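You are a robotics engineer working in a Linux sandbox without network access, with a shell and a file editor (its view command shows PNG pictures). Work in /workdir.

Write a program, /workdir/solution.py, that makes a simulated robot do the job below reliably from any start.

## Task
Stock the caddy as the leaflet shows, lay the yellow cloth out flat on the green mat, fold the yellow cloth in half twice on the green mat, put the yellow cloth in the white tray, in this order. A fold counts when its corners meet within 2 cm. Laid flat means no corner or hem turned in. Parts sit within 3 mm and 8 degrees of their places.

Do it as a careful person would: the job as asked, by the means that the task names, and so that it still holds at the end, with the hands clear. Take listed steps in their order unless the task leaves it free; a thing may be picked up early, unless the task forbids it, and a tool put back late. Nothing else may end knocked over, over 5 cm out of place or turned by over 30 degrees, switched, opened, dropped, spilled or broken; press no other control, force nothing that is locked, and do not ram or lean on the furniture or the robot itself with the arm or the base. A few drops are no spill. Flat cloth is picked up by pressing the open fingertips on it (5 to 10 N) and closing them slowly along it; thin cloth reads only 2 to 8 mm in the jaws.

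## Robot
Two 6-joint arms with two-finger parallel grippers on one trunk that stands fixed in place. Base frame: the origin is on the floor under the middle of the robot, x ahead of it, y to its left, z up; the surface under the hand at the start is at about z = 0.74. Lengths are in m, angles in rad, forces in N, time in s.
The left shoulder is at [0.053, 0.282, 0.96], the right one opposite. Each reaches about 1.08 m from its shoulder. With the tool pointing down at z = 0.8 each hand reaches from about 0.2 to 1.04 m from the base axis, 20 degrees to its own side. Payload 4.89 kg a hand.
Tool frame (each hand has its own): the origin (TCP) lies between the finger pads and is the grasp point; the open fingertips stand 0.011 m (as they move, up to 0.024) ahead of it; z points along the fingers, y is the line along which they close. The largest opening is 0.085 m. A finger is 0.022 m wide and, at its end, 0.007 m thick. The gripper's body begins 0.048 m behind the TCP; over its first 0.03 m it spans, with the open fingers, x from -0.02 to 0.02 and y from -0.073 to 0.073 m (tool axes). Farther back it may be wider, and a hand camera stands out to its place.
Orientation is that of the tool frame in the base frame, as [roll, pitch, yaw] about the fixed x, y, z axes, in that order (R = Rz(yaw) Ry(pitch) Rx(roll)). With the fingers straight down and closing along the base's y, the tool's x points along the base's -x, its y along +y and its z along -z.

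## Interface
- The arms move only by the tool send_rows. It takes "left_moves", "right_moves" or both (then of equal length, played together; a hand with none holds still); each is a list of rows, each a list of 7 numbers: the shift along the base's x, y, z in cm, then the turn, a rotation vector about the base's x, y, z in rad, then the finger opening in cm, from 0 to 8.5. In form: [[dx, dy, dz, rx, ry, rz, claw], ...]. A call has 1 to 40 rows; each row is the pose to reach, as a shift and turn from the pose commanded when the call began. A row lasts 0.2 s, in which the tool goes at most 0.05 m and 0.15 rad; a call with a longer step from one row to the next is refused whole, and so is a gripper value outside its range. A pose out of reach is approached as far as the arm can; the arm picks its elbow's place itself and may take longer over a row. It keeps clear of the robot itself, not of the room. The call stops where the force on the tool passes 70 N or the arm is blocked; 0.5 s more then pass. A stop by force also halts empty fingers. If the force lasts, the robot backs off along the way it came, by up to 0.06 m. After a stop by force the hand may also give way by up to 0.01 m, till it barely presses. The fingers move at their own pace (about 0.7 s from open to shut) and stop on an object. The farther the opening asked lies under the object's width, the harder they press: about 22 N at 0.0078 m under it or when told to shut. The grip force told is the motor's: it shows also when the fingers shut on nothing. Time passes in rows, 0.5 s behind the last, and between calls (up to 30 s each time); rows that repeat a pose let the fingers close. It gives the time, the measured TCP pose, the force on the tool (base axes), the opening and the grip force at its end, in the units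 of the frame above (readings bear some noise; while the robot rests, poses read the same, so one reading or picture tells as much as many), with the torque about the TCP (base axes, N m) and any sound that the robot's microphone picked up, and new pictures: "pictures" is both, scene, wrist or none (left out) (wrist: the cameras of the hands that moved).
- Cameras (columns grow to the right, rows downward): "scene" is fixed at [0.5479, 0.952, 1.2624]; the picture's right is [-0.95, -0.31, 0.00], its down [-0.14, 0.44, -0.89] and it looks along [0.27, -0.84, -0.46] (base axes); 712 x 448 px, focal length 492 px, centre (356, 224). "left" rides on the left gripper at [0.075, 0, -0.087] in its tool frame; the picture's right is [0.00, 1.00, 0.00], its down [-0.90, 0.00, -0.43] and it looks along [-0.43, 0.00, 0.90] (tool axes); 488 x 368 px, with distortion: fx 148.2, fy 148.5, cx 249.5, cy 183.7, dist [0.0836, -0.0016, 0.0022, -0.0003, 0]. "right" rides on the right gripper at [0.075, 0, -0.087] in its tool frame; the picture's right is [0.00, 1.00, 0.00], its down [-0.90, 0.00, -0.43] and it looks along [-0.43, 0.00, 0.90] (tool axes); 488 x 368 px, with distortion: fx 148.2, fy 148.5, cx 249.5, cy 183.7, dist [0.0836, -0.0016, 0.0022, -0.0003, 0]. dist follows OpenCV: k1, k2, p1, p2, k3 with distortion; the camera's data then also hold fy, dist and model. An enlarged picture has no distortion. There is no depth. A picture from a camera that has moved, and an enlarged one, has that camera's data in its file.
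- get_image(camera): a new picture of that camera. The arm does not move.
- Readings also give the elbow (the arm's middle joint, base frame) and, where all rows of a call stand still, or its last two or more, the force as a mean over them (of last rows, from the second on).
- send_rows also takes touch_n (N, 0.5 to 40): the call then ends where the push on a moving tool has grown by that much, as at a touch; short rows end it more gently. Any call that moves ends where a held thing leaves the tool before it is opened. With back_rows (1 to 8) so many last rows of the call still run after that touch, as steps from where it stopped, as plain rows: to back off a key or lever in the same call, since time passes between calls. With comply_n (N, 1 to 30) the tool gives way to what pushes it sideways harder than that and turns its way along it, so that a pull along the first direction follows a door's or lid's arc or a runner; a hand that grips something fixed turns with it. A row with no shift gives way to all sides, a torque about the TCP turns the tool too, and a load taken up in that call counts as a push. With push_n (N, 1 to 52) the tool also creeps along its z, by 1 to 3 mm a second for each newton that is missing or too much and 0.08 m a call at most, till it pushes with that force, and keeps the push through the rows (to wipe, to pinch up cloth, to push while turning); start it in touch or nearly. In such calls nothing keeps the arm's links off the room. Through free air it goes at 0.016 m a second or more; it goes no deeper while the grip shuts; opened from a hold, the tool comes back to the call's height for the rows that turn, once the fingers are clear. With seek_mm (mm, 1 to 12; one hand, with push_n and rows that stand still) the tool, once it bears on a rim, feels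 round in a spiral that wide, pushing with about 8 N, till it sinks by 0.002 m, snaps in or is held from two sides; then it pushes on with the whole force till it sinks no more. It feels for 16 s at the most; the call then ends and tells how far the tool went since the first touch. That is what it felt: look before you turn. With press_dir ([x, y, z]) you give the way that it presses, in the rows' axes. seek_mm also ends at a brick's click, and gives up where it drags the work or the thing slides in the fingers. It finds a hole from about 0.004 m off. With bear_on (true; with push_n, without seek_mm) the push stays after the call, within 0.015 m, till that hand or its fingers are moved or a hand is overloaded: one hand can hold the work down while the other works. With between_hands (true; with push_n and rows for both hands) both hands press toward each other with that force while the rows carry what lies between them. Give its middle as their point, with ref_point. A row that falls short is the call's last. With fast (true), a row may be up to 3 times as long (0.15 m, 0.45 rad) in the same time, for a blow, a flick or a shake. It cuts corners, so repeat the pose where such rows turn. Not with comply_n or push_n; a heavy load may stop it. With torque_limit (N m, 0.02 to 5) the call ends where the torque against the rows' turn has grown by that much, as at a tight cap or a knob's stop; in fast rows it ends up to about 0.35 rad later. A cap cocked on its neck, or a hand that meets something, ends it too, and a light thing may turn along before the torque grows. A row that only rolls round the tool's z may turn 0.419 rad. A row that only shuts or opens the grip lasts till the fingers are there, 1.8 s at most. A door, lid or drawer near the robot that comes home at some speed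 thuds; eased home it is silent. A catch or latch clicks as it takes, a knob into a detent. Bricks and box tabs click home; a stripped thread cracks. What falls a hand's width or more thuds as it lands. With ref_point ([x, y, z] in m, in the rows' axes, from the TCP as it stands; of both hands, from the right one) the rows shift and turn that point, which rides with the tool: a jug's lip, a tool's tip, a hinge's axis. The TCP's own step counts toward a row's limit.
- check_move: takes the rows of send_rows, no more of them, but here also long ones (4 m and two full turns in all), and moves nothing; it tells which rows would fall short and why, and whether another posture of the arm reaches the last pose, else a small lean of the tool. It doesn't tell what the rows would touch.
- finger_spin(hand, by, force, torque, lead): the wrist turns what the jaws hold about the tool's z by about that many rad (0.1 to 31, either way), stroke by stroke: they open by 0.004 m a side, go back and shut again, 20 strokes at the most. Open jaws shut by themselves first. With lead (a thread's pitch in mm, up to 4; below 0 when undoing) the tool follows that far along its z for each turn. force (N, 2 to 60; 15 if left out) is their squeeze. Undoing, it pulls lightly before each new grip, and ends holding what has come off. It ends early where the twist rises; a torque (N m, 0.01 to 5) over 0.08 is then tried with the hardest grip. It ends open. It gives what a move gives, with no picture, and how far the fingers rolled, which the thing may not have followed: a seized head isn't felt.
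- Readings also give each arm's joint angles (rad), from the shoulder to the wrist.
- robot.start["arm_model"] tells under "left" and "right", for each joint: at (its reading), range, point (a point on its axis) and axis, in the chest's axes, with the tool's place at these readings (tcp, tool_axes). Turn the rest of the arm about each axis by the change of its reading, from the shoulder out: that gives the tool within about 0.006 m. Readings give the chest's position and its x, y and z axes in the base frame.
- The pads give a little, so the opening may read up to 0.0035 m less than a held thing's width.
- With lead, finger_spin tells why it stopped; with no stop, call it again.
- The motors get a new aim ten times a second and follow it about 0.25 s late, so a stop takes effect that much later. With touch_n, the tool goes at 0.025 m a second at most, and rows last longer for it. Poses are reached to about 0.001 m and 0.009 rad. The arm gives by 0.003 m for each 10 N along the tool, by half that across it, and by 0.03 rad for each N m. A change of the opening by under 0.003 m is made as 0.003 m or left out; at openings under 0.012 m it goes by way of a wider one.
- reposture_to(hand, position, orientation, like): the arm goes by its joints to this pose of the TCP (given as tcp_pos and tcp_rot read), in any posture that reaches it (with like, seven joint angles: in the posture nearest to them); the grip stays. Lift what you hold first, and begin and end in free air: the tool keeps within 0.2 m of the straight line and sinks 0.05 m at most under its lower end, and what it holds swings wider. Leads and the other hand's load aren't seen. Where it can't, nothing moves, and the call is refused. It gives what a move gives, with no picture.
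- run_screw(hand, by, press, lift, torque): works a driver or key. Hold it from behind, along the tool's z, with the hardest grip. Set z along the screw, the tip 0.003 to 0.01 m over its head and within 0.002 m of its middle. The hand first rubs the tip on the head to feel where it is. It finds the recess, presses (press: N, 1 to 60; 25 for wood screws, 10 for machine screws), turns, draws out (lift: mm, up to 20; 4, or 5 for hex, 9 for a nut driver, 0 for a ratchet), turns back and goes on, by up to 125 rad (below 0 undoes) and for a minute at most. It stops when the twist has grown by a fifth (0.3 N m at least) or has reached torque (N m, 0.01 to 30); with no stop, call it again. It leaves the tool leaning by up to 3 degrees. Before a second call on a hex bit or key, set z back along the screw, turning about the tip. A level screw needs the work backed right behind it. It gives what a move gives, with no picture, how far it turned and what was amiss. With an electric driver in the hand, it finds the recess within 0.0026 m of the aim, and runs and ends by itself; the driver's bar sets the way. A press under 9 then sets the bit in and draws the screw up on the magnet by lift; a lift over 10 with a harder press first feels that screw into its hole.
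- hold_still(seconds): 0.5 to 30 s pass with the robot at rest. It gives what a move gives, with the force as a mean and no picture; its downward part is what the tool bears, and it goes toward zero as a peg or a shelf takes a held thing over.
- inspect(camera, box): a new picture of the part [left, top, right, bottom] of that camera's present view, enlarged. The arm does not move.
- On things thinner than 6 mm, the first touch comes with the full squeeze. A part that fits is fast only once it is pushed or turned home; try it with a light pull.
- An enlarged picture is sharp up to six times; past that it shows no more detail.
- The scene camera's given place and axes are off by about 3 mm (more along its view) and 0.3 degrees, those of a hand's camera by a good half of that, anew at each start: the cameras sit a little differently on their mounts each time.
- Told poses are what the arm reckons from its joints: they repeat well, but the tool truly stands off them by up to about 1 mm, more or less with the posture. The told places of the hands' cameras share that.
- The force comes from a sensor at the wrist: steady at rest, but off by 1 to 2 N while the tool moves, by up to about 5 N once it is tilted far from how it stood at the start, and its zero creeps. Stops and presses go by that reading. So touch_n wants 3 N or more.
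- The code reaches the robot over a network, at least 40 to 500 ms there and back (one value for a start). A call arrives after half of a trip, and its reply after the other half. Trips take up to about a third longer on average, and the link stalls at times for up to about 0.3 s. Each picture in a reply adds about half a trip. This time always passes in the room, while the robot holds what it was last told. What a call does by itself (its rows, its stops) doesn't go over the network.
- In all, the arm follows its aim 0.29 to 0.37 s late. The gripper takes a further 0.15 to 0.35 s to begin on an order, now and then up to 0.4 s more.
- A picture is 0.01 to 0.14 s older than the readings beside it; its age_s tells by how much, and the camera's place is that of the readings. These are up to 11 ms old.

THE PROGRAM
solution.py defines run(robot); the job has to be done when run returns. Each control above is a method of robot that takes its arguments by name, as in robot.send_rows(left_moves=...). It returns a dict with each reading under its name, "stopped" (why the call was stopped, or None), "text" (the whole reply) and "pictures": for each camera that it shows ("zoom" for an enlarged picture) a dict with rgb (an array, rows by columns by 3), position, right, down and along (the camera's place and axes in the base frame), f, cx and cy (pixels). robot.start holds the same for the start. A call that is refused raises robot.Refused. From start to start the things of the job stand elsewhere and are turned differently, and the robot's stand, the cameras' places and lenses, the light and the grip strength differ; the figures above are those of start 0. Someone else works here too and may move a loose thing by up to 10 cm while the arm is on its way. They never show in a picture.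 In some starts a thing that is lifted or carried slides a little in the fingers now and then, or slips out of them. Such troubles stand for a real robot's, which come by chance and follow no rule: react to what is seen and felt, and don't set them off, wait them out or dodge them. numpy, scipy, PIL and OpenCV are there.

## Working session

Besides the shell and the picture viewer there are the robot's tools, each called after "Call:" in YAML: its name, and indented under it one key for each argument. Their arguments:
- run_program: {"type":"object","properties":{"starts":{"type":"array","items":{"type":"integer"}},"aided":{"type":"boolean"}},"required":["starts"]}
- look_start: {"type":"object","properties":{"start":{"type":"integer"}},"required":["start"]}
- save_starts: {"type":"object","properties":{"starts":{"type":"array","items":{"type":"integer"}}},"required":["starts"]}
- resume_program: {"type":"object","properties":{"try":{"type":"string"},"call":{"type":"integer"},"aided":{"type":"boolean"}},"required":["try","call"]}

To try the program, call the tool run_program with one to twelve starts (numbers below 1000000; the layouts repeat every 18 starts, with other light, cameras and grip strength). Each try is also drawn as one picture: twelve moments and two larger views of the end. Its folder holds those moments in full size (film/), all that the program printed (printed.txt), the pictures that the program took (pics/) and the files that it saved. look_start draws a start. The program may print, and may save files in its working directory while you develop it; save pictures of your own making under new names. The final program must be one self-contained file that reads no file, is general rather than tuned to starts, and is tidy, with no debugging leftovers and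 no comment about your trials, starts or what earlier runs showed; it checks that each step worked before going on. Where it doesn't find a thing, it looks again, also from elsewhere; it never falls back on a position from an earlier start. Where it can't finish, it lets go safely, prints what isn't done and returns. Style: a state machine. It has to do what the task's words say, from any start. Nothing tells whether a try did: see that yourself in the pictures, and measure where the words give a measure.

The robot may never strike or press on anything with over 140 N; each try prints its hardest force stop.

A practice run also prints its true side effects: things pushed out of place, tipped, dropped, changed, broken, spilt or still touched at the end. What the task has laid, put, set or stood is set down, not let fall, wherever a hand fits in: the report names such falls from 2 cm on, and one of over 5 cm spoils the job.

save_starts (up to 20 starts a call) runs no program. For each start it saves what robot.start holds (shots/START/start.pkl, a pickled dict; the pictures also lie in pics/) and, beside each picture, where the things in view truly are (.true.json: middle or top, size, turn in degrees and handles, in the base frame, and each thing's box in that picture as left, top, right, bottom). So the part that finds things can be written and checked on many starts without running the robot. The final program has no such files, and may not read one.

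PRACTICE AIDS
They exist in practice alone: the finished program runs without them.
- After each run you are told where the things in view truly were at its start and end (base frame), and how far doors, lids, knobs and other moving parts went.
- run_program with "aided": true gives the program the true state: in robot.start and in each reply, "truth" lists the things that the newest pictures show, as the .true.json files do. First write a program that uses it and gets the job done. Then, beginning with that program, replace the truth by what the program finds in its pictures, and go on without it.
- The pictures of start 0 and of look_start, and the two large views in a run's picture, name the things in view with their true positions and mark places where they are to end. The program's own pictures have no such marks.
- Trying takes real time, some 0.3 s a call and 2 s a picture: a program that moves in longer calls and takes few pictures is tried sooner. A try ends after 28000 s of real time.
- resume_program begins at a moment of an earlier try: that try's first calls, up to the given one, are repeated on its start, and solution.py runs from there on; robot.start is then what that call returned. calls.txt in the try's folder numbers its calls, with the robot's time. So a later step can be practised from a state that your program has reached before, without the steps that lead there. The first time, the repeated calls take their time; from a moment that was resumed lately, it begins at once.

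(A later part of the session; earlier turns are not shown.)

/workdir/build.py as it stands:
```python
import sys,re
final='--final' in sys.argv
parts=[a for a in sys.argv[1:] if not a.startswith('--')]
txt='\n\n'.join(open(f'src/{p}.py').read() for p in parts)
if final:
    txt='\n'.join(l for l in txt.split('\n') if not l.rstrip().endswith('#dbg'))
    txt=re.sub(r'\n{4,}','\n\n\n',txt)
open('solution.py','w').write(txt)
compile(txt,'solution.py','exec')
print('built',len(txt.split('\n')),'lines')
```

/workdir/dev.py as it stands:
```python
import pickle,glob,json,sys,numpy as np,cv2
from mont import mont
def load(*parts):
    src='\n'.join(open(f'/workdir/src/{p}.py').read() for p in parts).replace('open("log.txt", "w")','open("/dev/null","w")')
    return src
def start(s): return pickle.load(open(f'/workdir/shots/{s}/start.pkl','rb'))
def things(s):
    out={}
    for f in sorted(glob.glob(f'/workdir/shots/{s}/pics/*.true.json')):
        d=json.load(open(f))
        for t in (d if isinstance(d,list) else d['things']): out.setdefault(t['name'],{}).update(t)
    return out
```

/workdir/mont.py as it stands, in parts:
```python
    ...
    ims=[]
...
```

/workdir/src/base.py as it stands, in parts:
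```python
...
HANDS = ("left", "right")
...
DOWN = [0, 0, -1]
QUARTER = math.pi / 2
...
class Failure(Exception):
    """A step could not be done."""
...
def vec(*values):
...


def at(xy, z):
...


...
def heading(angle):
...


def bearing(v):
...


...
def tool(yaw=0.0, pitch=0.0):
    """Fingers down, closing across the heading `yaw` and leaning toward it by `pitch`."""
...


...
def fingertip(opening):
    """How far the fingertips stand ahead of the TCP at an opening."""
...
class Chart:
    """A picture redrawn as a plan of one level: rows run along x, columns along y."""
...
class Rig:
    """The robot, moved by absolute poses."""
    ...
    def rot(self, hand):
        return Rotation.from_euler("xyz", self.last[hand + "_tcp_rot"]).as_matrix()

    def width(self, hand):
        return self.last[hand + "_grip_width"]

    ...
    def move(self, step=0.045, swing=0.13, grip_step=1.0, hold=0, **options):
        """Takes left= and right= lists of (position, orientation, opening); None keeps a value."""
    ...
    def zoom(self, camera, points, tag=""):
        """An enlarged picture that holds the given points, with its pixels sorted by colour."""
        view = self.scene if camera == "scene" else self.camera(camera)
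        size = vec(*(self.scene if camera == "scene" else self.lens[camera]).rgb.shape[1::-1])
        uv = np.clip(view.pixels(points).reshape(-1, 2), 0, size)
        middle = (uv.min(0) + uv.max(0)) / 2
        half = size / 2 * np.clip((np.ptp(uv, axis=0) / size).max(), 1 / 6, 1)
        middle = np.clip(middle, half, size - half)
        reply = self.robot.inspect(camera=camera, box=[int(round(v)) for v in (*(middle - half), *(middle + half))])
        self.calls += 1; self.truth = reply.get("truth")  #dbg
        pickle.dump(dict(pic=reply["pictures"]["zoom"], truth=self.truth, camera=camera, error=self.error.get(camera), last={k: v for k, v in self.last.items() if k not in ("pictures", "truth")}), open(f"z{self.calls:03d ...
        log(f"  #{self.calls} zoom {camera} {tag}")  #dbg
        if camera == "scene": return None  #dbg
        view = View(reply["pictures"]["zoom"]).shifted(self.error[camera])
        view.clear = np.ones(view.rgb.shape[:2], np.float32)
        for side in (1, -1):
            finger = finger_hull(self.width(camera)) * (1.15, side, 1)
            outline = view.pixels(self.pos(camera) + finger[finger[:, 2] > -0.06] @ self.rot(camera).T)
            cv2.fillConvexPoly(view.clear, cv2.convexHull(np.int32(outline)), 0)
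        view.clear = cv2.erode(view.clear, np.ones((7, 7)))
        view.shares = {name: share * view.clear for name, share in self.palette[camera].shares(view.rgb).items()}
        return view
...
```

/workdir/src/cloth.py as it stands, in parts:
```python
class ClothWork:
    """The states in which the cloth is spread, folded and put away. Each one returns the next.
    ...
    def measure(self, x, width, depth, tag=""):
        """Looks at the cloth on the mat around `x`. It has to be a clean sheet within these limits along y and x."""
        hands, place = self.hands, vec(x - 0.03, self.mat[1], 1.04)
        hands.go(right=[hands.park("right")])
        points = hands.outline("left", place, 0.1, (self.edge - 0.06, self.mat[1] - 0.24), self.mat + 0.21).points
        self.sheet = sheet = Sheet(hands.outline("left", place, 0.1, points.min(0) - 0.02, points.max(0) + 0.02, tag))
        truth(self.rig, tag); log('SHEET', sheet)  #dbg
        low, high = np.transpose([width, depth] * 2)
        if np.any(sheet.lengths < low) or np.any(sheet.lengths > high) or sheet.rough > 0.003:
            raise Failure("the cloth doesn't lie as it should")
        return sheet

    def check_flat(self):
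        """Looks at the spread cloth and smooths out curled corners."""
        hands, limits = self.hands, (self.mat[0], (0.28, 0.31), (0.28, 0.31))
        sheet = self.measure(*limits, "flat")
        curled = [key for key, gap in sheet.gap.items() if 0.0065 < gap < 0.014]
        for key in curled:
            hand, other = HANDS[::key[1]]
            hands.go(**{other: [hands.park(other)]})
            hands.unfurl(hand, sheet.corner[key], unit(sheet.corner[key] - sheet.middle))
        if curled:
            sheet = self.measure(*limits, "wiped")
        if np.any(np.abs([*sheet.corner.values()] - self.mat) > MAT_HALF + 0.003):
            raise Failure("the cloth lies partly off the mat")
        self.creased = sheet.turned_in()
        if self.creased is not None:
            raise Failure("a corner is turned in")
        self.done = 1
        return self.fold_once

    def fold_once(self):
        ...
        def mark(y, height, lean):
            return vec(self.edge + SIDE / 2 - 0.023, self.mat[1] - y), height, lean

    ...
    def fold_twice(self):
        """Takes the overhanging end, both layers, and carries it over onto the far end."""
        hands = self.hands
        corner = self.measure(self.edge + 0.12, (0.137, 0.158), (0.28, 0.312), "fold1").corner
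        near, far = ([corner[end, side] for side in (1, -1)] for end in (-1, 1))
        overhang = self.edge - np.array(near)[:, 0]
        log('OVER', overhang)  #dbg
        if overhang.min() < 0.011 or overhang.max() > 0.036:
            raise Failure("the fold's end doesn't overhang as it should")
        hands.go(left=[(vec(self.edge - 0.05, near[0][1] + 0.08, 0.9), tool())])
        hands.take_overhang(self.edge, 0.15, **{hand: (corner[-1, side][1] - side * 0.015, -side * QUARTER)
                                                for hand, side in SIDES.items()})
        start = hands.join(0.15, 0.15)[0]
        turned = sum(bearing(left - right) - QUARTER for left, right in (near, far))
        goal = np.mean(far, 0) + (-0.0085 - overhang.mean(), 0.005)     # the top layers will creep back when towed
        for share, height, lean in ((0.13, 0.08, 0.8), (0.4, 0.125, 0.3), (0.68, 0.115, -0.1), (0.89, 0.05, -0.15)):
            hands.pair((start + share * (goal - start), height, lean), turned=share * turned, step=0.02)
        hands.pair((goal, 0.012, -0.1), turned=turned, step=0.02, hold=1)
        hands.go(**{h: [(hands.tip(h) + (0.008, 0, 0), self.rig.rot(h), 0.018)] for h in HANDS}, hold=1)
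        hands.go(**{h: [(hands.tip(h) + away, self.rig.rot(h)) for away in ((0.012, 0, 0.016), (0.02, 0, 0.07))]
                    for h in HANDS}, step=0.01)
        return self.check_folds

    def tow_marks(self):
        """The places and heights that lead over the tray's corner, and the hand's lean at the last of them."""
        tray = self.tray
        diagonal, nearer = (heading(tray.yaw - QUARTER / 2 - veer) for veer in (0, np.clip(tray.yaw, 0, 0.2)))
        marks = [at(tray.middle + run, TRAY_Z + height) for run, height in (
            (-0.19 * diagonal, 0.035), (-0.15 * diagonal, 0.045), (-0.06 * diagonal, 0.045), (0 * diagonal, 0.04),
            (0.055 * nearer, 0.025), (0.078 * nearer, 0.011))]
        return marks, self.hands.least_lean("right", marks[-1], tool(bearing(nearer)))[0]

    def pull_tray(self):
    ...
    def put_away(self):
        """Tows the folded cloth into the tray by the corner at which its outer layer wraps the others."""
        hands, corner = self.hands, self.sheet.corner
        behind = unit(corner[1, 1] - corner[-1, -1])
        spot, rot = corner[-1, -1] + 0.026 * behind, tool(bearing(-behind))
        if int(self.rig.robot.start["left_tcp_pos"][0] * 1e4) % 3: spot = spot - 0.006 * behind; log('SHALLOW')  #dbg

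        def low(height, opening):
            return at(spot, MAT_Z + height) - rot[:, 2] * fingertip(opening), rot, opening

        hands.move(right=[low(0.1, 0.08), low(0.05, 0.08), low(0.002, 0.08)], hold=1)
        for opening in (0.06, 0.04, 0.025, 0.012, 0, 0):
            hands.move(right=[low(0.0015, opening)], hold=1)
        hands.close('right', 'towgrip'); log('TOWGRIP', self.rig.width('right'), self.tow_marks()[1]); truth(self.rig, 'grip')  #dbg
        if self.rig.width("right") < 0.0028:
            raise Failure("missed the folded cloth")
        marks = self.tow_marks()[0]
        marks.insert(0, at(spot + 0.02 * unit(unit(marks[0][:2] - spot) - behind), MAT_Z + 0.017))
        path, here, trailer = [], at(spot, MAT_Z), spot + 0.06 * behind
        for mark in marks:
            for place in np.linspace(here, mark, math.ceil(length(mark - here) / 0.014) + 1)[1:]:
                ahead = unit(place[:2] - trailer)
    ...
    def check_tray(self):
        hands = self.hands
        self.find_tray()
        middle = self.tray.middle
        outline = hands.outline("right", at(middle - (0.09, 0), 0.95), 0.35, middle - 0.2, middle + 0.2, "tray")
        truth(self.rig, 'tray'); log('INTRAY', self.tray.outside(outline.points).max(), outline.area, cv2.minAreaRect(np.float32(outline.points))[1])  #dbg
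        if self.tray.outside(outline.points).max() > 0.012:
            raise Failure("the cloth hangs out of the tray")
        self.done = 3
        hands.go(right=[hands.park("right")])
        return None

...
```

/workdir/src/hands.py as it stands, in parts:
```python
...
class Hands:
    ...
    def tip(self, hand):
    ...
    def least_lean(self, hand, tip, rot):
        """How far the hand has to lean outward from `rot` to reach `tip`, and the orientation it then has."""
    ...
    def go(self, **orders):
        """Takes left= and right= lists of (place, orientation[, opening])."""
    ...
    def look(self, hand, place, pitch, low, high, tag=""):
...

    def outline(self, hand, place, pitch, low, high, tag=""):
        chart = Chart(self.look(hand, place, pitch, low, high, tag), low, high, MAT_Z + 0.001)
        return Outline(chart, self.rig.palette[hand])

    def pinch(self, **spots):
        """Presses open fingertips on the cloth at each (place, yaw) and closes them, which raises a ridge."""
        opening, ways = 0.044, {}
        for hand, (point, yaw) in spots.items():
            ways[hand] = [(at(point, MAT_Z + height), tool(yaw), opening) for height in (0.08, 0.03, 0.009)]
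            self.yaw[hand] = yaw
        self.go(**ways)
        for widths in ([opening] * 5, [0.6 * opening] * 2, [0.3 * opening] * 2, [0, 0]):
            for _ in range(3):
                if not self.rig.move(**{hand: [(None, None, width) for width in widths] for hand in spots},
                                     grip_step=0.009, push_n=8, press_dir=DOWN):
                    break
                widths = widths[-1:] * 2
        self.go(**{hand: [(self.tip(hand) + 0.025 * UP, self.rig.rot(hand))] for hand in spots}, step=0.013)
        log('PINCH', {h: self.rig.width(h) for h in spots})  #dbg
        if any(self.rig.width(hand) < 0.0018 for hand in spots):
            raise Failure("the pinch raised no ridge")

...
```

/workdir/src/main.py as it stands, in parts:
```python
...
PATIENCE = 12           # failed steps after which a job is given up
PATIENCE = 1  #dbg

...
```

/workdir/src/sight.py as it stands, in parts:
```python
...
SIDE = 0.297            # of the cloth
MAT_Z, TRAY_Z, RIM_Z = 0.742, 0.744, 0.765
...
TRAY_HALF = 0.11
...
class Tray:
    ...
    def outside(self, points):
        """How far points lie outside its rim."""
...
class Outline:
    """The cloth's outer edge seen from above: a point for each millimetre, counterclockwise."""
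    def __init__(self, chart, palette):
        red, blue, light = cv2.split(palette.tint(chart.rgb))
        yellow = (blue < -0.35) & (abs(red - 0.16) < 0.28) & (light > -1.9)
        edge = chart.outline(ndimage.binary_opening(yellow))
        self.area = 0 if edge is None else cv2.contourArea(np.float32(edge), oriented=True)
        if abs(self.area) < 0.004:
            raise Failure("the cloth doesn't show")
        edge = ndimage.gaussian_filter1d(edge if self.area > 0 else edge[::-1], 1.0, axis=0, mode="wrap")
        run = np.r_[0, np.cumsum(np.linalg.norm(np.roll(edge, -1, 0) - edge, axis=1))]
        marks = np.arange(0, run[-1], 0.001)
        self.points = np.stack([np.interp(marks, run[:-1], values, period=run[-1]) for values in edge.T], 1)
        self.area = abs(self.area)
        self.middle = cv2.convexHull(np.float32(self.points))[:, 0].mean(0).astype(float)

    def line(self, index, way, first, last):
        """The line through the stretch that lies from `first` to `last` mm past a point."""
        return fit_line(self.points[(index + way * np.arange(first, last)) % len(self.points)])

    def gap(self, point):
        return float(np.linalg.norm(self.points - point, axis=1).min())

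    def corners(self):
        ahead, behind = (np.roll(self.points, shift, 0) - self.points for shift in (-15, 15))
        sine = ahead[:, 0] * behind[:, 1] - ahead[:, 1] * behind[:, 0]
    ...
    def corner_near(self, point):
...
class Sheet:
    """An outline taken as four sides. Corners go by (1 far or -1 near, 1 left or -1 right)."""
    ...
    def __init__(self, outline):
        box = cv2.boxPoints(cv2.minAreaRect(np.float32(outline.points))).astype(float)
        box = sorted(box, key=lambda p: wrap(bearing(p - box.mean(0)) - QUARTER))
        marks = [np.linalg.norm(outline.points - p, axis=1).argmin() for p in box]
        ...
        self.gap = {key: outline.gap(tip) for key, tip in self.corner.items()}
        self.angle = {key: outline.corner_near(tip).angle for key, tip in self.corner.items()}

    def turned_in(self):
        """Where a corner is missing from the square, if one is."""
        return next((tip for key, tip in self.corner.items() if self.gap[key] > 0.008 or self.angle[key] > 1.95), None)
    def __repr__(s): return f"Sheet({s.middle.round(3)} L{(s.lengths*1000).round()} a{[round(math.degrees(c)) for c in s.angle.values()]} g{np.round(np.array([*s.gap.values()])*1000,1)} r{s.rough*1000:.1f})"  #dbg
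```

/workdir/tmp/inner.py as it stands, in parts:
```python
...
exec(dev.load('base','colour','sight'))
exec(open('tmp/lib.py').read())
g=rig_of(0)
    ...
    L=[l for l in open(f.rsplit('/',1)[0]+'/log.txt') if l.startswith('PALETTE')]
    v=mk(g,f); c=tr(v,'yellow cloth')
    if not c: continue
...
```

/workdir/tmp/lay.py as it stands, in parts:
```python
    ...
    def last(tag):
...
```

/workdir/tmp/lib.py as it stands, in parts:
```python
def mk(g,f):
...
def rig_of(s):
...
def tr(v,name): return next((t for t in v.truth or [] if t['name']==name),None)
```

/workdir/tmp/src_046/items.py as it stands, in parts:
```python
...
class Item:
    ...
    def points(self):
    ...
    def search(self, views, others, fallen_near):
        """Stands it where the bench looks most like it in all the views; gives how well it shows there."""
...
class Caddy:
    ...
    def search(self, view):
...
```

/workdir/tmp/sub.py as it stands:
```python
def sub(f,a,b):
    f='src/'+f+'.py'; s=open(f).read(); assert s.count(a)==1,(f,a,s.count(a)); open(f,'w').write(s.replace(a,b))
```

```bash
cd /workdir && cp -r src tmp/src_050 && python3 - <<'EOF'
import sys; sys.path.insert(0,'tmp')
from sub import sub
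sub('cloth',"""        hands.go(**{h: [(hands.tip(h) + away, self.rig.rot(h)) for away in ((0.012, 0, 0.016), (0.02, 0, 0.07))]
                    for h in HANDS}, step=0.01)""","""        hands.go(**{h: [(hands.tip(h) + away, self.rig.rot(h)) for away in ((0.025, 0, 0.002), (0.03, 0, 0.07))]
                    for h in HANDS}, step=0.01)""")
sub('cloth',"""        tray = self.tray
        diagonal, nearer = (heading(tray.yaw - QUARTER / 2 - veer) for veer in (0, np.clip(tray.yaw, 0, 0.2)))
        marks = [at(tray.middle + run, TRAY_Z + height) for run, height in (
            (-0.19 * diagonal, 0.035), (-0.15 * diagonal, 0.045), (-0.06 * diagonal, 0.045), (0 * diagonal, 0.04),
            (0.055 * nearer, 0.025), (0.078 * nearer, 0.011))]
        return marks, self.hands.least_lean("right", marks[-1], tool(bearing(nearer)))[0]
""","""        middle, diagonal = self.tray.middle, self.tray.yaw - QUARTER / 2
        gate = middle - math.sqrt(2) * TRAY_HALF * heading(diagonal)
        wide = np.clip(0.5 * (diagonal - bearing(gate - self.sheet.corner[-1, -1])), 0, 0.35)
        marks = [at(origin + run * heading(diagonal + veer), TRAY_Z + height) for origin, run, veer, height in (
            (gate, -0.13, wide, 0.02), (gate, -0.035, wide, 0.036), (gate, 0, 0, 0.047), (middle, -0.06, 0, 0.047),
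            (middle, 0, 0, 0.04), (middle, 0.055, -0.17, 0.025), (middle, 0.078, -0.17, 0.011))]
        return marks, self.hands.least_lean("right", marks[-1], tool(diagonal - 0.17))[0]
""")
sub('cloth',"""        spot, rot = corner[-1, -1] + 0.026 * behind, tool(bearing(-behind))
        if int(self.rig.robot.start["left_tcp_pos"][0] * 1e4) % 3: spot = spot - 0.006 * behind; log('SHALLOW')  #dbg

        def low(height, opening):
            return at(spot, MAT_Z + height) - rot[:, 2] * fingertip(opening), rot, opening

        hands.move(right=[low(0.1, 0.08), low(0.05, 0.08), low(0.002, 0.08)], hold=1)
        for opening in (0.06, 0.04, 0.025, 0.012, 0, 0):
            hands.move(right=[low(0.0015, opening)], hold=1)
""","""        spot, rot = corner[-1, -1] + 0.022 * behind, tool(bearing(-behind))
        hands.go(right=[(at(spot, MAT_Z + height), rot, 0.074) for height in (0.1, 0.04, -0.004)], hold=1)
        hands.scrape(["right"], (0.074, 0.059, 0.044, 0.022, 0), 4)
""")
sub('hands',"""    def pinch(self, **spots):""","""    def scrape(self, hands, openings, force):
        \"\"\"Presses the fingertips down and closes them along what they bear on, from one opening to the next.\"\"\"
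        for stage, opening in enumerate(openings):
            for _ in range(3):
                rows = [(None, None, opening)] * (2 if stage else 5)
                if not self.rig.move(**{hand: rows for hand in hands}, grip_step=0.009, push_n=force, press_dir=DOWN):
                    break

    def pinch(self, **spots):""")
sub('hands',"""        for widths in ([opening] * 5, [0.6 * opening] * 2, [0.3 * opening] * 2, [0, 0]):
            for _ in range(3):
                if not self.rig.move(**{hand: [(None, None, width) for width in widths] for hand in spots},
                                     grip_step=0.009, push_n=8, press_dir=DOWN):
                    break
                widths = widths[-1:] * 2
""","""        self.scrape(spots, opening * vec(1, 0.6, 0.3, 0), 8)
""")
sub('hands',"""    def outline(self, hand, place, pitch, low, high, tag=""):
        chart = Chart(self.look(hand, place, pitch, low, high, tag), low, high, MAT_Z + 0.001)""","""    def outline(self, hand, place, pitch, low, high, tag="", level=MAT_Z + 0.001):
        chart = Chart(self.look(hand, place, pitch, low, high, tag), low, high, level)""")
sub('sight',"""        self.middle = cv2.convexHull(np.float32(self.points))[:, 0].mean(0).astype(float)
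""","""        self.middle = cv2.convexHull(np.float32(self.points))[:, 0].mean(0).astype(float)
        self.chart, self.light = chart, light

    def stray_edge(self):
        \"\"\"Whether the edge of a layer shows farther in than the corners of a fold may be apart.\"\"\"
        inside = np.zeros(self.light.shape, np.uint8)
        cv2.fillPoly(inside, [np.int32((self.points - self.chart.low)[:, ::-1] / self.chart.cell)], 1)
        deep = ndimage.distance_transform_edt(inside) * self.chart.cell > 0.019
        log('STRAY', np.sort(ndimage.gaussian_gradient_magnitude(self.light, 1.2)[deep])[-30:][:1])  #dbg
        return np.count_nonzero(ndimage.gaussian_gradient_magnitude(self.light, 1.2)[deep] > 0.07) > 30
""")
sub('sight',"""        self.angle = {key: outline.corner_near(tip).angle for key, tip in self.corner.items()}

    def turned_in(self):
        \"\"\"Where a corner is missing from the square, if one is.\"\"\"
        return next((tip for key, tip in self.corner.items() if self.gap[key] > 0.008 or self.angle[key] > 1.95), None)
""","""        self.angle = {key: outline.corner_near(tip).angle for key, tip in self.corner.items()}
        self.turned_in = [key for key in self.ROUND if self.gap[key] > 0.008 or self.angle[key] > 1.95]
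""")
sub('cloth',"""        self.sheet = sheet = Sheet(hands.outline("left", place, 0.1, points.min(0) - 0.02, points.max(0) + 0.02, tag))
""","""        outline = hands.outline("left", place, 0.1, points.min(0) - 0.02, points.max(0) + 0.02, tag)
        self.sheet = sheet = Sheet(outline)
""")
sub('cloth',"""        if np.any(sheet.lengths < low) or np.any(sheet.lengths > high) or sheet.rough > 0.003:
""","""        if np.any(sheet.lengths < low) or np.any(sheet.lengths > high) or sheet.rough > 0.003 or outline.stray_edge():
""")
sub('cloth',"""        curled = [key for key, gap in sheet.gap.items() if 0.0065 < gap < 0.014]
""","""        curled = [key for key in sheet.turned_in if sheet.gap[key] < 0.014]
""")
sub('cloth',"""        self.creased = sheet.turned_in()
        if self.creased is not None:
            raise""","""        if sheet.turned_in:
            self.creased = sheet.corner[sheet.turned_in[0]]
            raise""")
sub('cloth',"""        corner = self.measure(self.edge + 0.12, (0.137, 0.158), (0.28, 0.312), "fold1").corner
""","""        sheet = self.measure(self.edge + 0.12, (0.137, 0.158), (0.28, 0.312), "fold1")
        if max(sheet.gap[1, 1], sheet.gap[-1, 1], abs(sheet.lengths[1] - sheet.lengths[3])) > 0.011:
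            raise Failure("the corners of the first fold don't meet")
        corner = sheet.corner
""")
sub('cloth',"""        outline = hands.outline("right", at(middle - (0.09, 0), 0.95), 0.35, middle - 0.2, middle + 0.2, "tray")
""","""        place = at(middle - (0.09, 0), 0.95)
        outline = hands.outline("right", place, 0.35, middle - 0.16, middle + 0.16, "tray", RIM_Z)
""")
sub('cloth',"""        if self.tray.outside(outline.points).max() > 0.012:
            raise Failure("the cloth hangs out of the tray")
""","""        if self.tray.outside(outline.points).max() > 0.004:
            raise Failure("the cloth hangs out of the tray")
        if outline.stray_edge():
            raise Failure("the folds have come apart")
""")
sub('cloth',"return vec(self.edge + SIDE / 2 - 0.023, self.mat[1] - y), height, lean","return vec(self.edge + SIDE / 2 - 0.025, self.mat[1] - y), height, lean")
EOF
cat > tmp/inner2.py <<'EOF'
import sys; sys.path.insert(0,'.')
import dev,glob,pickle
exec(dev.load('base','colour','sight'))
exec(open('tmp/lib.py').read())
g=rig_of(0)
got=[]
def log(*a): got.append(a)
for tag in sys.argv[2].split(','):
 out=[]
 for run in sys.argv[1].split(','):
  for f in sorted(glob.glob(f'runs/{run}_start*/z*_{tag}.pkl')):
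    d=pickle.load(open(f,'rb')); h=d['camera']
    if h=='scene': continue
    v=mk(g,f); c=tr(v,'yellow cloth')
    if not c: continue
    m=np.array(c.get('middle') or c.get('centre'))[:2]
    try: o=Outline(Chart(v,m-0.2,m+0.2,RIM_Z if tag=='tray' else MAT_Z+0.001),g.palette[h])
    except Failure: continue
    r=o.stray_edge(); out.append('%s:%.3f%s'%(f.split('/')[1].replace('start',''),got[-1][1][0],'!' if r else ''))
 print(tag,*out)
EOF
python3 tmp/inner2.py 046,050 flat,wiped,fold1,fold2,tray; grep -v "^  #\|^   cloth" runs/050_start38/log.txt | cut -c1-150 | tail -42
```

```text
flat 046_12:0.021 046_14:0.025 046_15:0.019 046_15:0.019 046_2:0.023 046_3:0.020 046_5:0.025 046_7:0.021 046_9:0.026 050_31:0.025 050_33:0.024 050_34:0.025 050_34:0.025 050_35:0.029 050_36:0.020 050_37:0.017 050_41:0.025 050_42:0.024 050_44:0.020 050_46:0.025
wiped 050_31:0.025 050_34:0.025 050_41:0.025
fold1 046_12:0.024 046_14:0.022 046_15:0.019 046_15:0.021 046_2:0.033 046_3:0.019 046_5:0.023 046_7:0.019 046_9:0.027 050_31:0.023 050_33:0.021 050_34:0.025 050_34:0.024 050_35:0.034 050_36:0.019 050_37:0.017 050_41:0.022 050_42:0.022 050_44:0.018 050_46:0.022
fold2 046_12:0.022 046_14:0.016 046_15:0.015 046_3:0.017 046_5:0.017 046_7:0.015 046_9:0.017 050_31:0.017 050_33:0.016 050_34:0.017 050_34:0.022 050_35:0.020 050_36:0.016 050_37:0.016 050_41:0.141! 050_42:0.018 050_44:0.016 050_46:0.017
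tray 046_12:0.026 046_14:0.025 046_3:0.039 046_5:0.046 046_7:0.031 046_9:0.053 050_31:0.023 050_33:0.027 050_34:0.018 050_34:0.023 050_35:0.020 050_41:0.134! 050_42:0.146! 050_44:0.025 050_46:0.043
overhang 0.057 -0.0774 C([ 0.53  -0.076] a84 b2.3 f2.6)
overhang 0.0519 -0.0607 C([ 0.535 -0.059] a82 b2.3 f2.9)
overhang 0.047 -0.0476 C([ 0.54  -0.046] a82 b2.0 f2.7)
overhang 0.0428 -0.0383 C([ 0.544 -0.036] a79 b2.3 f3.4)
CORNER C([ 0.544 -0.036] a79 b2.3 f3.4) 0.2528
SLANT 0.5016
EDGE {'right': 0.0022} 1.45 0.0088
STATE third_corner 272.4
SPAN 0.2553 True
overhang 0.0066 0.006 C([0.584 0.01 ] a100 b0.8 f3.8)
CORNER C([0.584 0.01 ] a100 b0.8 f3.8) 0.26
FAIL third_corner the third corner doesn't trail open
STATE recover 309.8
STATE pick_up 333.1
HEM 0.1333 [ 0.6323 -0.0671] 0.5358 -0.1077 [C([ 0.629 -0.09 ] a125 b1.4 f5.5), C([ 0.693 -0.134] a97 b1.8 f3.6), C([ 1.002 -0.161] a57 b5.5 f8.4), C(
PINCH {'right': 0.0025}
STATE first_corner 349.9
overhang 0.0959 0.058 C([0.499 0.067] a116 b0.8 f8.6)
overhang 0.0869 0.0354 C([0.503 0.037] a178 b0.0 f14.5)
overhang 0.0829 0.0176 C([0.502 0.012] a77 b5.3 f8.0)
overhang 0.0759 0.008 C([0.511 0.006] a84 b2.4 f3.9)
overhang 0.0649 0.001 C([0.523 0.   ] a84 b1.7 f2.7)
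overhang 0.0533 -0.006 C([ 0.534 -0.008] a77 b2.4 f3.7)
overhang 0.0436 -0.01 C([ 0.542 -0.011] a73 b3.3 f5.3)
CORNER C([ 0.542 -0.011] a73 b3.3 f5.3) 0.374
SLANT 0.0217
EDGE {'left': 0.0014} 1.45 0.0096
STATE second_corner 394.1
SPAN PC 0.3399
overhang 0.0574 -0.0969 C([ 0.533 -0.097] a109 b1.5 f6.9)
overhang 0.0576 -0.0823 C([ 0.533 -0.081] a108 b1.0 f5.6)
overhang 0.0549 -0.0648 C([ 0.535 -0.064] a107 b0.8 f5.0)
overhang 0.051 -0.0515 C([ 0.538 -0.051] a107 b0.5 f4.4)
overhang 0.0489 -0.0381 C([ 0.54  -0.037] a106 b0.5 f3.6)
overhang 0.0449 -0.0278 C([ 0.544 -0.026] a104 b0.9 f3.5)
overhang 0.0414 -0.0148 C([ 0.546 -0.013] a103 b1.5 f2.9)
CORNER C([ 0.546 -0.013] a103 b1.5 f2.9) 0.2569
SLANT 0.537
EDGE {'right': 0.0025} 1.45 0.0074
FAIL second_corner the second corner doesn't trail open
STATE recover 451.6
STATE pick_up 478.0
```

```bash
cd /workdir && sed -i 's/(0.074, 0.059, 0.044, 0.022, 0), 4)/(0.074, 0.059, 0.044, 0.022, 0), 5)/' src/cloth.py && grep -h -B2 "^CORNER" runs/050_start*/log.txt >/dev/null; for d in runs/0{46,50}_start*; do echo -n "${d#runs/}: "; awk '/^STATE/{s=$2; first=1} /^SPAN/&&s=="third_corner"{printf "span %s ", $2} /^overhang/&&s=="third_corner"&&first{printf "oh %s | ", $2; first=0} /^FAIL/{printf "F(%s) ", $2}' $d/log.txt; echo; done; ls runs/050_start38/*.pkl | sed 's/.*\///' | paste -sd' '; python3 tmp/nth.py 050 380 4 38 hangright:0,hangright:1,trailleft:-9,trailleft:-8,fail:0,fail:1,fail:2,heap:1
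```

```text
046_start10: F(first_corner) span 0.2567 F(third_corner) 
046_start12: span 0.2518 oh 0.0326 | 
046_start13: span 0.2595 oh 0.0003 | F(third_corner) span 0.2409 oh 0.0359 | F(third_corner) 
046_start14: span 0.2556 oh 0.046 | 
046_start15: span 0.258 oh 0.0514 | F(check_folds) span 0.2463 oh 0.0479 | F(fold_twice) 
046_start16: span 0.2495 F(third_corner) span 0.2631 F(third_corner) 
046_start17: F(first_corner) F(first_corner) 
046_start2: span 0.218 oh 0.051 | F(fold_twice) span 0.2526 oh 0.048 | F(third_corner) 
046_start3: span 0.2365 oh 0.0584 | F(third_corner) span 0.2613 oh 0.0324 | 
046_start5: span 0.2739 F(third_corner) span 0.2437 oh 0.0556 | 
046_start7: span 0.2601 oh 0.0554 | 
046_start9: span 0.2618 oh 0.0466 | 
050_start31: span 0.2607 oh 0.0466 | 
050_start33: span 0.2636 oh 0.0549 | 
050_start34: span 0.2525 oh 0.0479 | F(check_tray) span 0.2651 oh 0.0476 | F(check_tray) 
050_start35: F(first_corner) span 0.2633 oh 0.0409 | 
050_start36: span 0.2337 oh 0.047 | F(put_away) F(first_corner) 
050_start37: span 0.2568 oh 0.0449 | F(check_folds) F(first_corner) 
050_start38: span 0.2553 oh 0.0066 | F(third_corner) F(second_corner) 
050_start40: F(first_corner) span 0.2484 oh 0.0509 | F(lay_out) 
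050_start41: span 0.2504 oh 0.0486 | 
050_start42: span 0.2666 oh 0.04 | 
050_start44: span 0.2518 oh 0.0466 | 
050_start46: span 0.2588 oh 0.0553 | 
z003_.pkl z011_mat.pkl z014_findtray.pkl z016_seek.pkl z018_heap.pkl z029_trailleft.pkl z032_trailleft.pkl z035_trailleft.pkl z038_trailleft.pkl z041_trailleft.pkl z044_trailleft.pkl z047_trailleft.pkl z053_trailleft.pkl z056_trailleft.pkl z059_trailleft.pkl z062_trailleft.pkl z065_under.pkl z069_grip.pkl z078_trailleft.pkl z081_trailleft.pkl z084_trailleft.pkl z087_trailleft.pkl z090_trailleft.pkl z093_under.pkl z097_grip.pkl z106_trailleft.pkl z109_trailleft.pkl z112_trailleft.pkl z115_trailleft.pkl z118_under.pkl z122_grip.pkl z136_hangCP.pkl z141_trailright.pkl z144_trailright.pkl z147_trailright.pkl z150_trailright.pkl z153_trailright.pkl z156_under.pkl z160_grip.pkl z176_hangright.pkl z181_trailleft.pkl z183_fail.pkl z193_seek.pkl z195_heap.pkl z206_trailleft.pkl z209_trailleft.pkl z212_trailleft.pkl z215_trailleft.pkl z218_trailleft.pkl z221_trailleft.pkl z224_trailleft.pkl z227_under.pkl z231_grip.pkl z240_hangCP.pkl z245_trailright.pkl z248_trailright.pkl z251_trailright.pkl z254_trailright.pkl z257_trailright.pkl z260_trailright.pkl z263_trailright.pkl z266_under.pkl z270_grip.pkl z275_fail.pkl
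```

View /workdir/tmp/m.png

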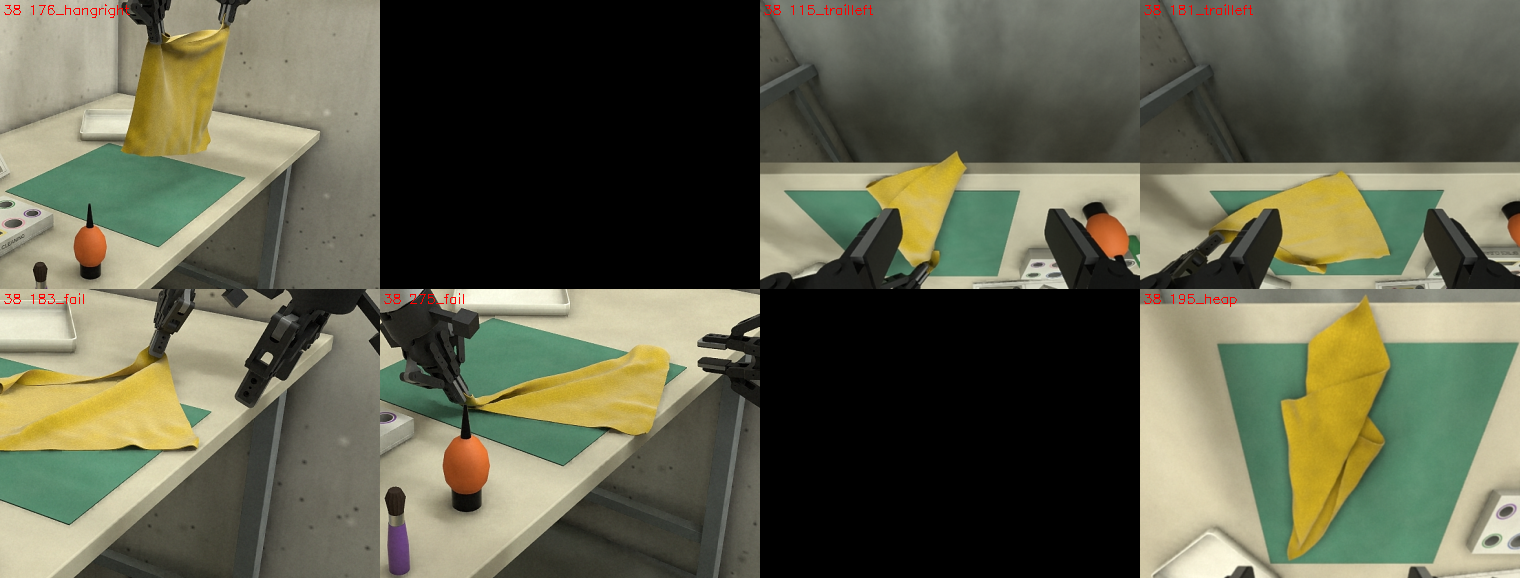

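```bash
cd /workdir && cat > tmp/mock.py <<'EOF'
import sys; sys.path.insert(0,'.')
import dev,glob,pickle,re
exec(dev.load('base','colour','items','stock','sight','hands','cloth','main').replace('open(f"z{self.calls:03d}_{tag}.pkl", "wb")','open("/dev/null","wb")'))
d=sys.argv[1]; first=sys.argv[2]
fs=sorted(glob.glob(d+'/z*.pkl'),key=lambda f:int(f.split('/')[-1][1:].split('_')[0]))
Z=[(f,pickle.load(open(f,'rb'))) for f in fs]; Z=[z for z in Z if z[1]['camera']!='scene']
tags=[f.split('/')[-1].split('_',1)[1][:-4] for f,_ in Z]
def log(*a):
    if not str(a[0]).startswith('  '):
        with np.printoptions(precision=4,suppress=True): print(*[str(x)[:150] for x in a])
class R:
    start=dev.start(0); Refused=KeyError
    def __init__(s): s.last=dict(s.start); s.last['text']=''; s.i=tags.index(first)-1; s.n=0
    def send_rows(s,**k):
        L=dict(s.last)
        for h in HANDS:
            rows=k.get(h+'_moves')
            if not rows: continue
            a=np.array([[0]*7]+rows); assert np.linalg.norm(np.diff(a[:,:3],axis=0),axis=1).max()<5.01
            r=a[-1]; L[h+'_tcp_pos']=list(np.array(L[h+'_tcp_pos'])+r[:3]/100)
            L[h+'_tcp_rot']=list((Rotation.from_rotvec(r[3:6])*Rotation.from_euler('xyz',L[h+'_tcp_rot'])).as_euler('xyz'))
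            L[h+'_grip_width']=max(r[6]/100,0.004); L['time']+=0.2*len(rows)
        L['stopped']=None; s.last=L; return L
    def inspect(s,camera,box):
        if camera=='scene': return dict(pictures=dict(zoom=None))
        while Z[s.i][1]['camera']!=camera: s.i+=1
        z=Z[s.i][1]; s.i+=1; return dict(pictures=dict(zoom=z['pic']),truth=z['truth'])
r=R(); g=Rig(r); job=ClothWork(g); L=open(d+'/log.txt').read()
n=[float(x) for x in re.findall(r'-?\d+\.\d*',re.search('BENCH[^{]*',L)[0])]; job.mat,job.edge=vec(*n[:2]),n[2]; job.hands.wall=n[1]-0.55
state=getattr(job,sys.argv[3])
while state:
    print('STATE',state.__name__); state=state()
EOF
python3 tmp/mock.py runs/050_start46 flat check_flat
```

```text
PALETTE 1 [165. 147. 115.] 0.7289719626168224
PALETTE -1 [204. 186. 142.] 0.6090110196680151
STATE check_flat
RES flat [294, 297, 298, 298, 419, 420] [[1.013, -0.219, 0.743], [0.715, -0.221, 0.744], [0.714, 0.076, 0.743], [1.012, 0.075, 0.743]] 1.0 0.747
SHEET Sheet([ 0.864 -0.072] L[294. 297. 297. 296.] a[95, 95, 92, 88] g[1.  4.1 1.8 1.1] r1.0)
STRAY [0.0249]
STATE fold_once
PINCH {'left': 0.004, 'right': 0.004}
SPAN F 0.29269006761638955
STATE fold_twice
RES fold1 [2, 3, 290, 291, 291, 292] [[0.915, 0.018, 0.745], [0.916, 0.02, 0.743], [0.626, 0.015, 0.725], [0.625, 0.014, 0.726]] 0.51 0.749
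SHEET Sheet([ 0.77  -0.057] L[146. 293. 147. 288.] a[85, 95, 99, 95] g[0.4 2.5 8.3 3.1] r1.0)
STRAY [0.0228]
OVER [0.0204 0.0153]
EDGE {'left': 0.004, 'right': 0.004} 1.1 0.0
STATE check_folds
RES fold2 [2, 2, 9, 9, 9, 10] [[0.914, 0.018, 0.744], [0.913, 0.02, 0.743], [0.91, 0.024, 0.751], [0.912, 0.025, 0.75]] 0.27 0.756
SHEET Sheet([ 0.842 -0.054] L[153. 150. 149. 150.] a[100, 92, 89, 94] g[7.5 1.6 2.3 2.4] r0.4)
STRAY [0.017]
TRAY 0.992313802242279 [ 0.9794 -0.4045] -0.025398163397447604 {'name': 'white tray', 'top': [0.981, -0.402, 0.744], 'size': [0.21, 0.21], 'yaw': -92.0}
STATE put_away
TOWGRIP 0.004 0.2
RES grip [3, 3, 6, 7, 9, 9] [[0.911, 0.018, 0.744], [0.909, 0.02, 0.743], [0.906, 0.019, 0.751], [0.909, 0.019, 0.75]] 0.23 0.772
STATE check_tray
TRAY 0.9775226712226868 [ 0.9767 -0.4068] -0.06539816339744764 {'name': 'white tray', 'top': [0.978, -0.405, 0.744], 'size': [0.21, 0.21], 'yaw': -93.0}
RES tray [4, 4, 7, 7, 8, 9] [[0.933, -0.31, 0.746], [0.93, -0.312, 0.745], [0.929, -0.316, 0.752], [0.931, -0.312, 0.752]] 0.25 0.765
INTRAY -0.026453840730892714 0.01754649977123801 (0.13873568177223206, 0.14222869277000427)
STRAY [0.0443]
```

```bash
cd /workdir && sed -i 's/^PATIENCE = 1  #dbg/PATIENCE = 2  #dbg/' src/main.py && python3 build.py base colour items stock sight hands cloth main && python3 -c "import ast;ast.parse(open('solution.py').read())" && wc -l solution.py
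```

```text
built 1840 lines
1839 solution.py
```

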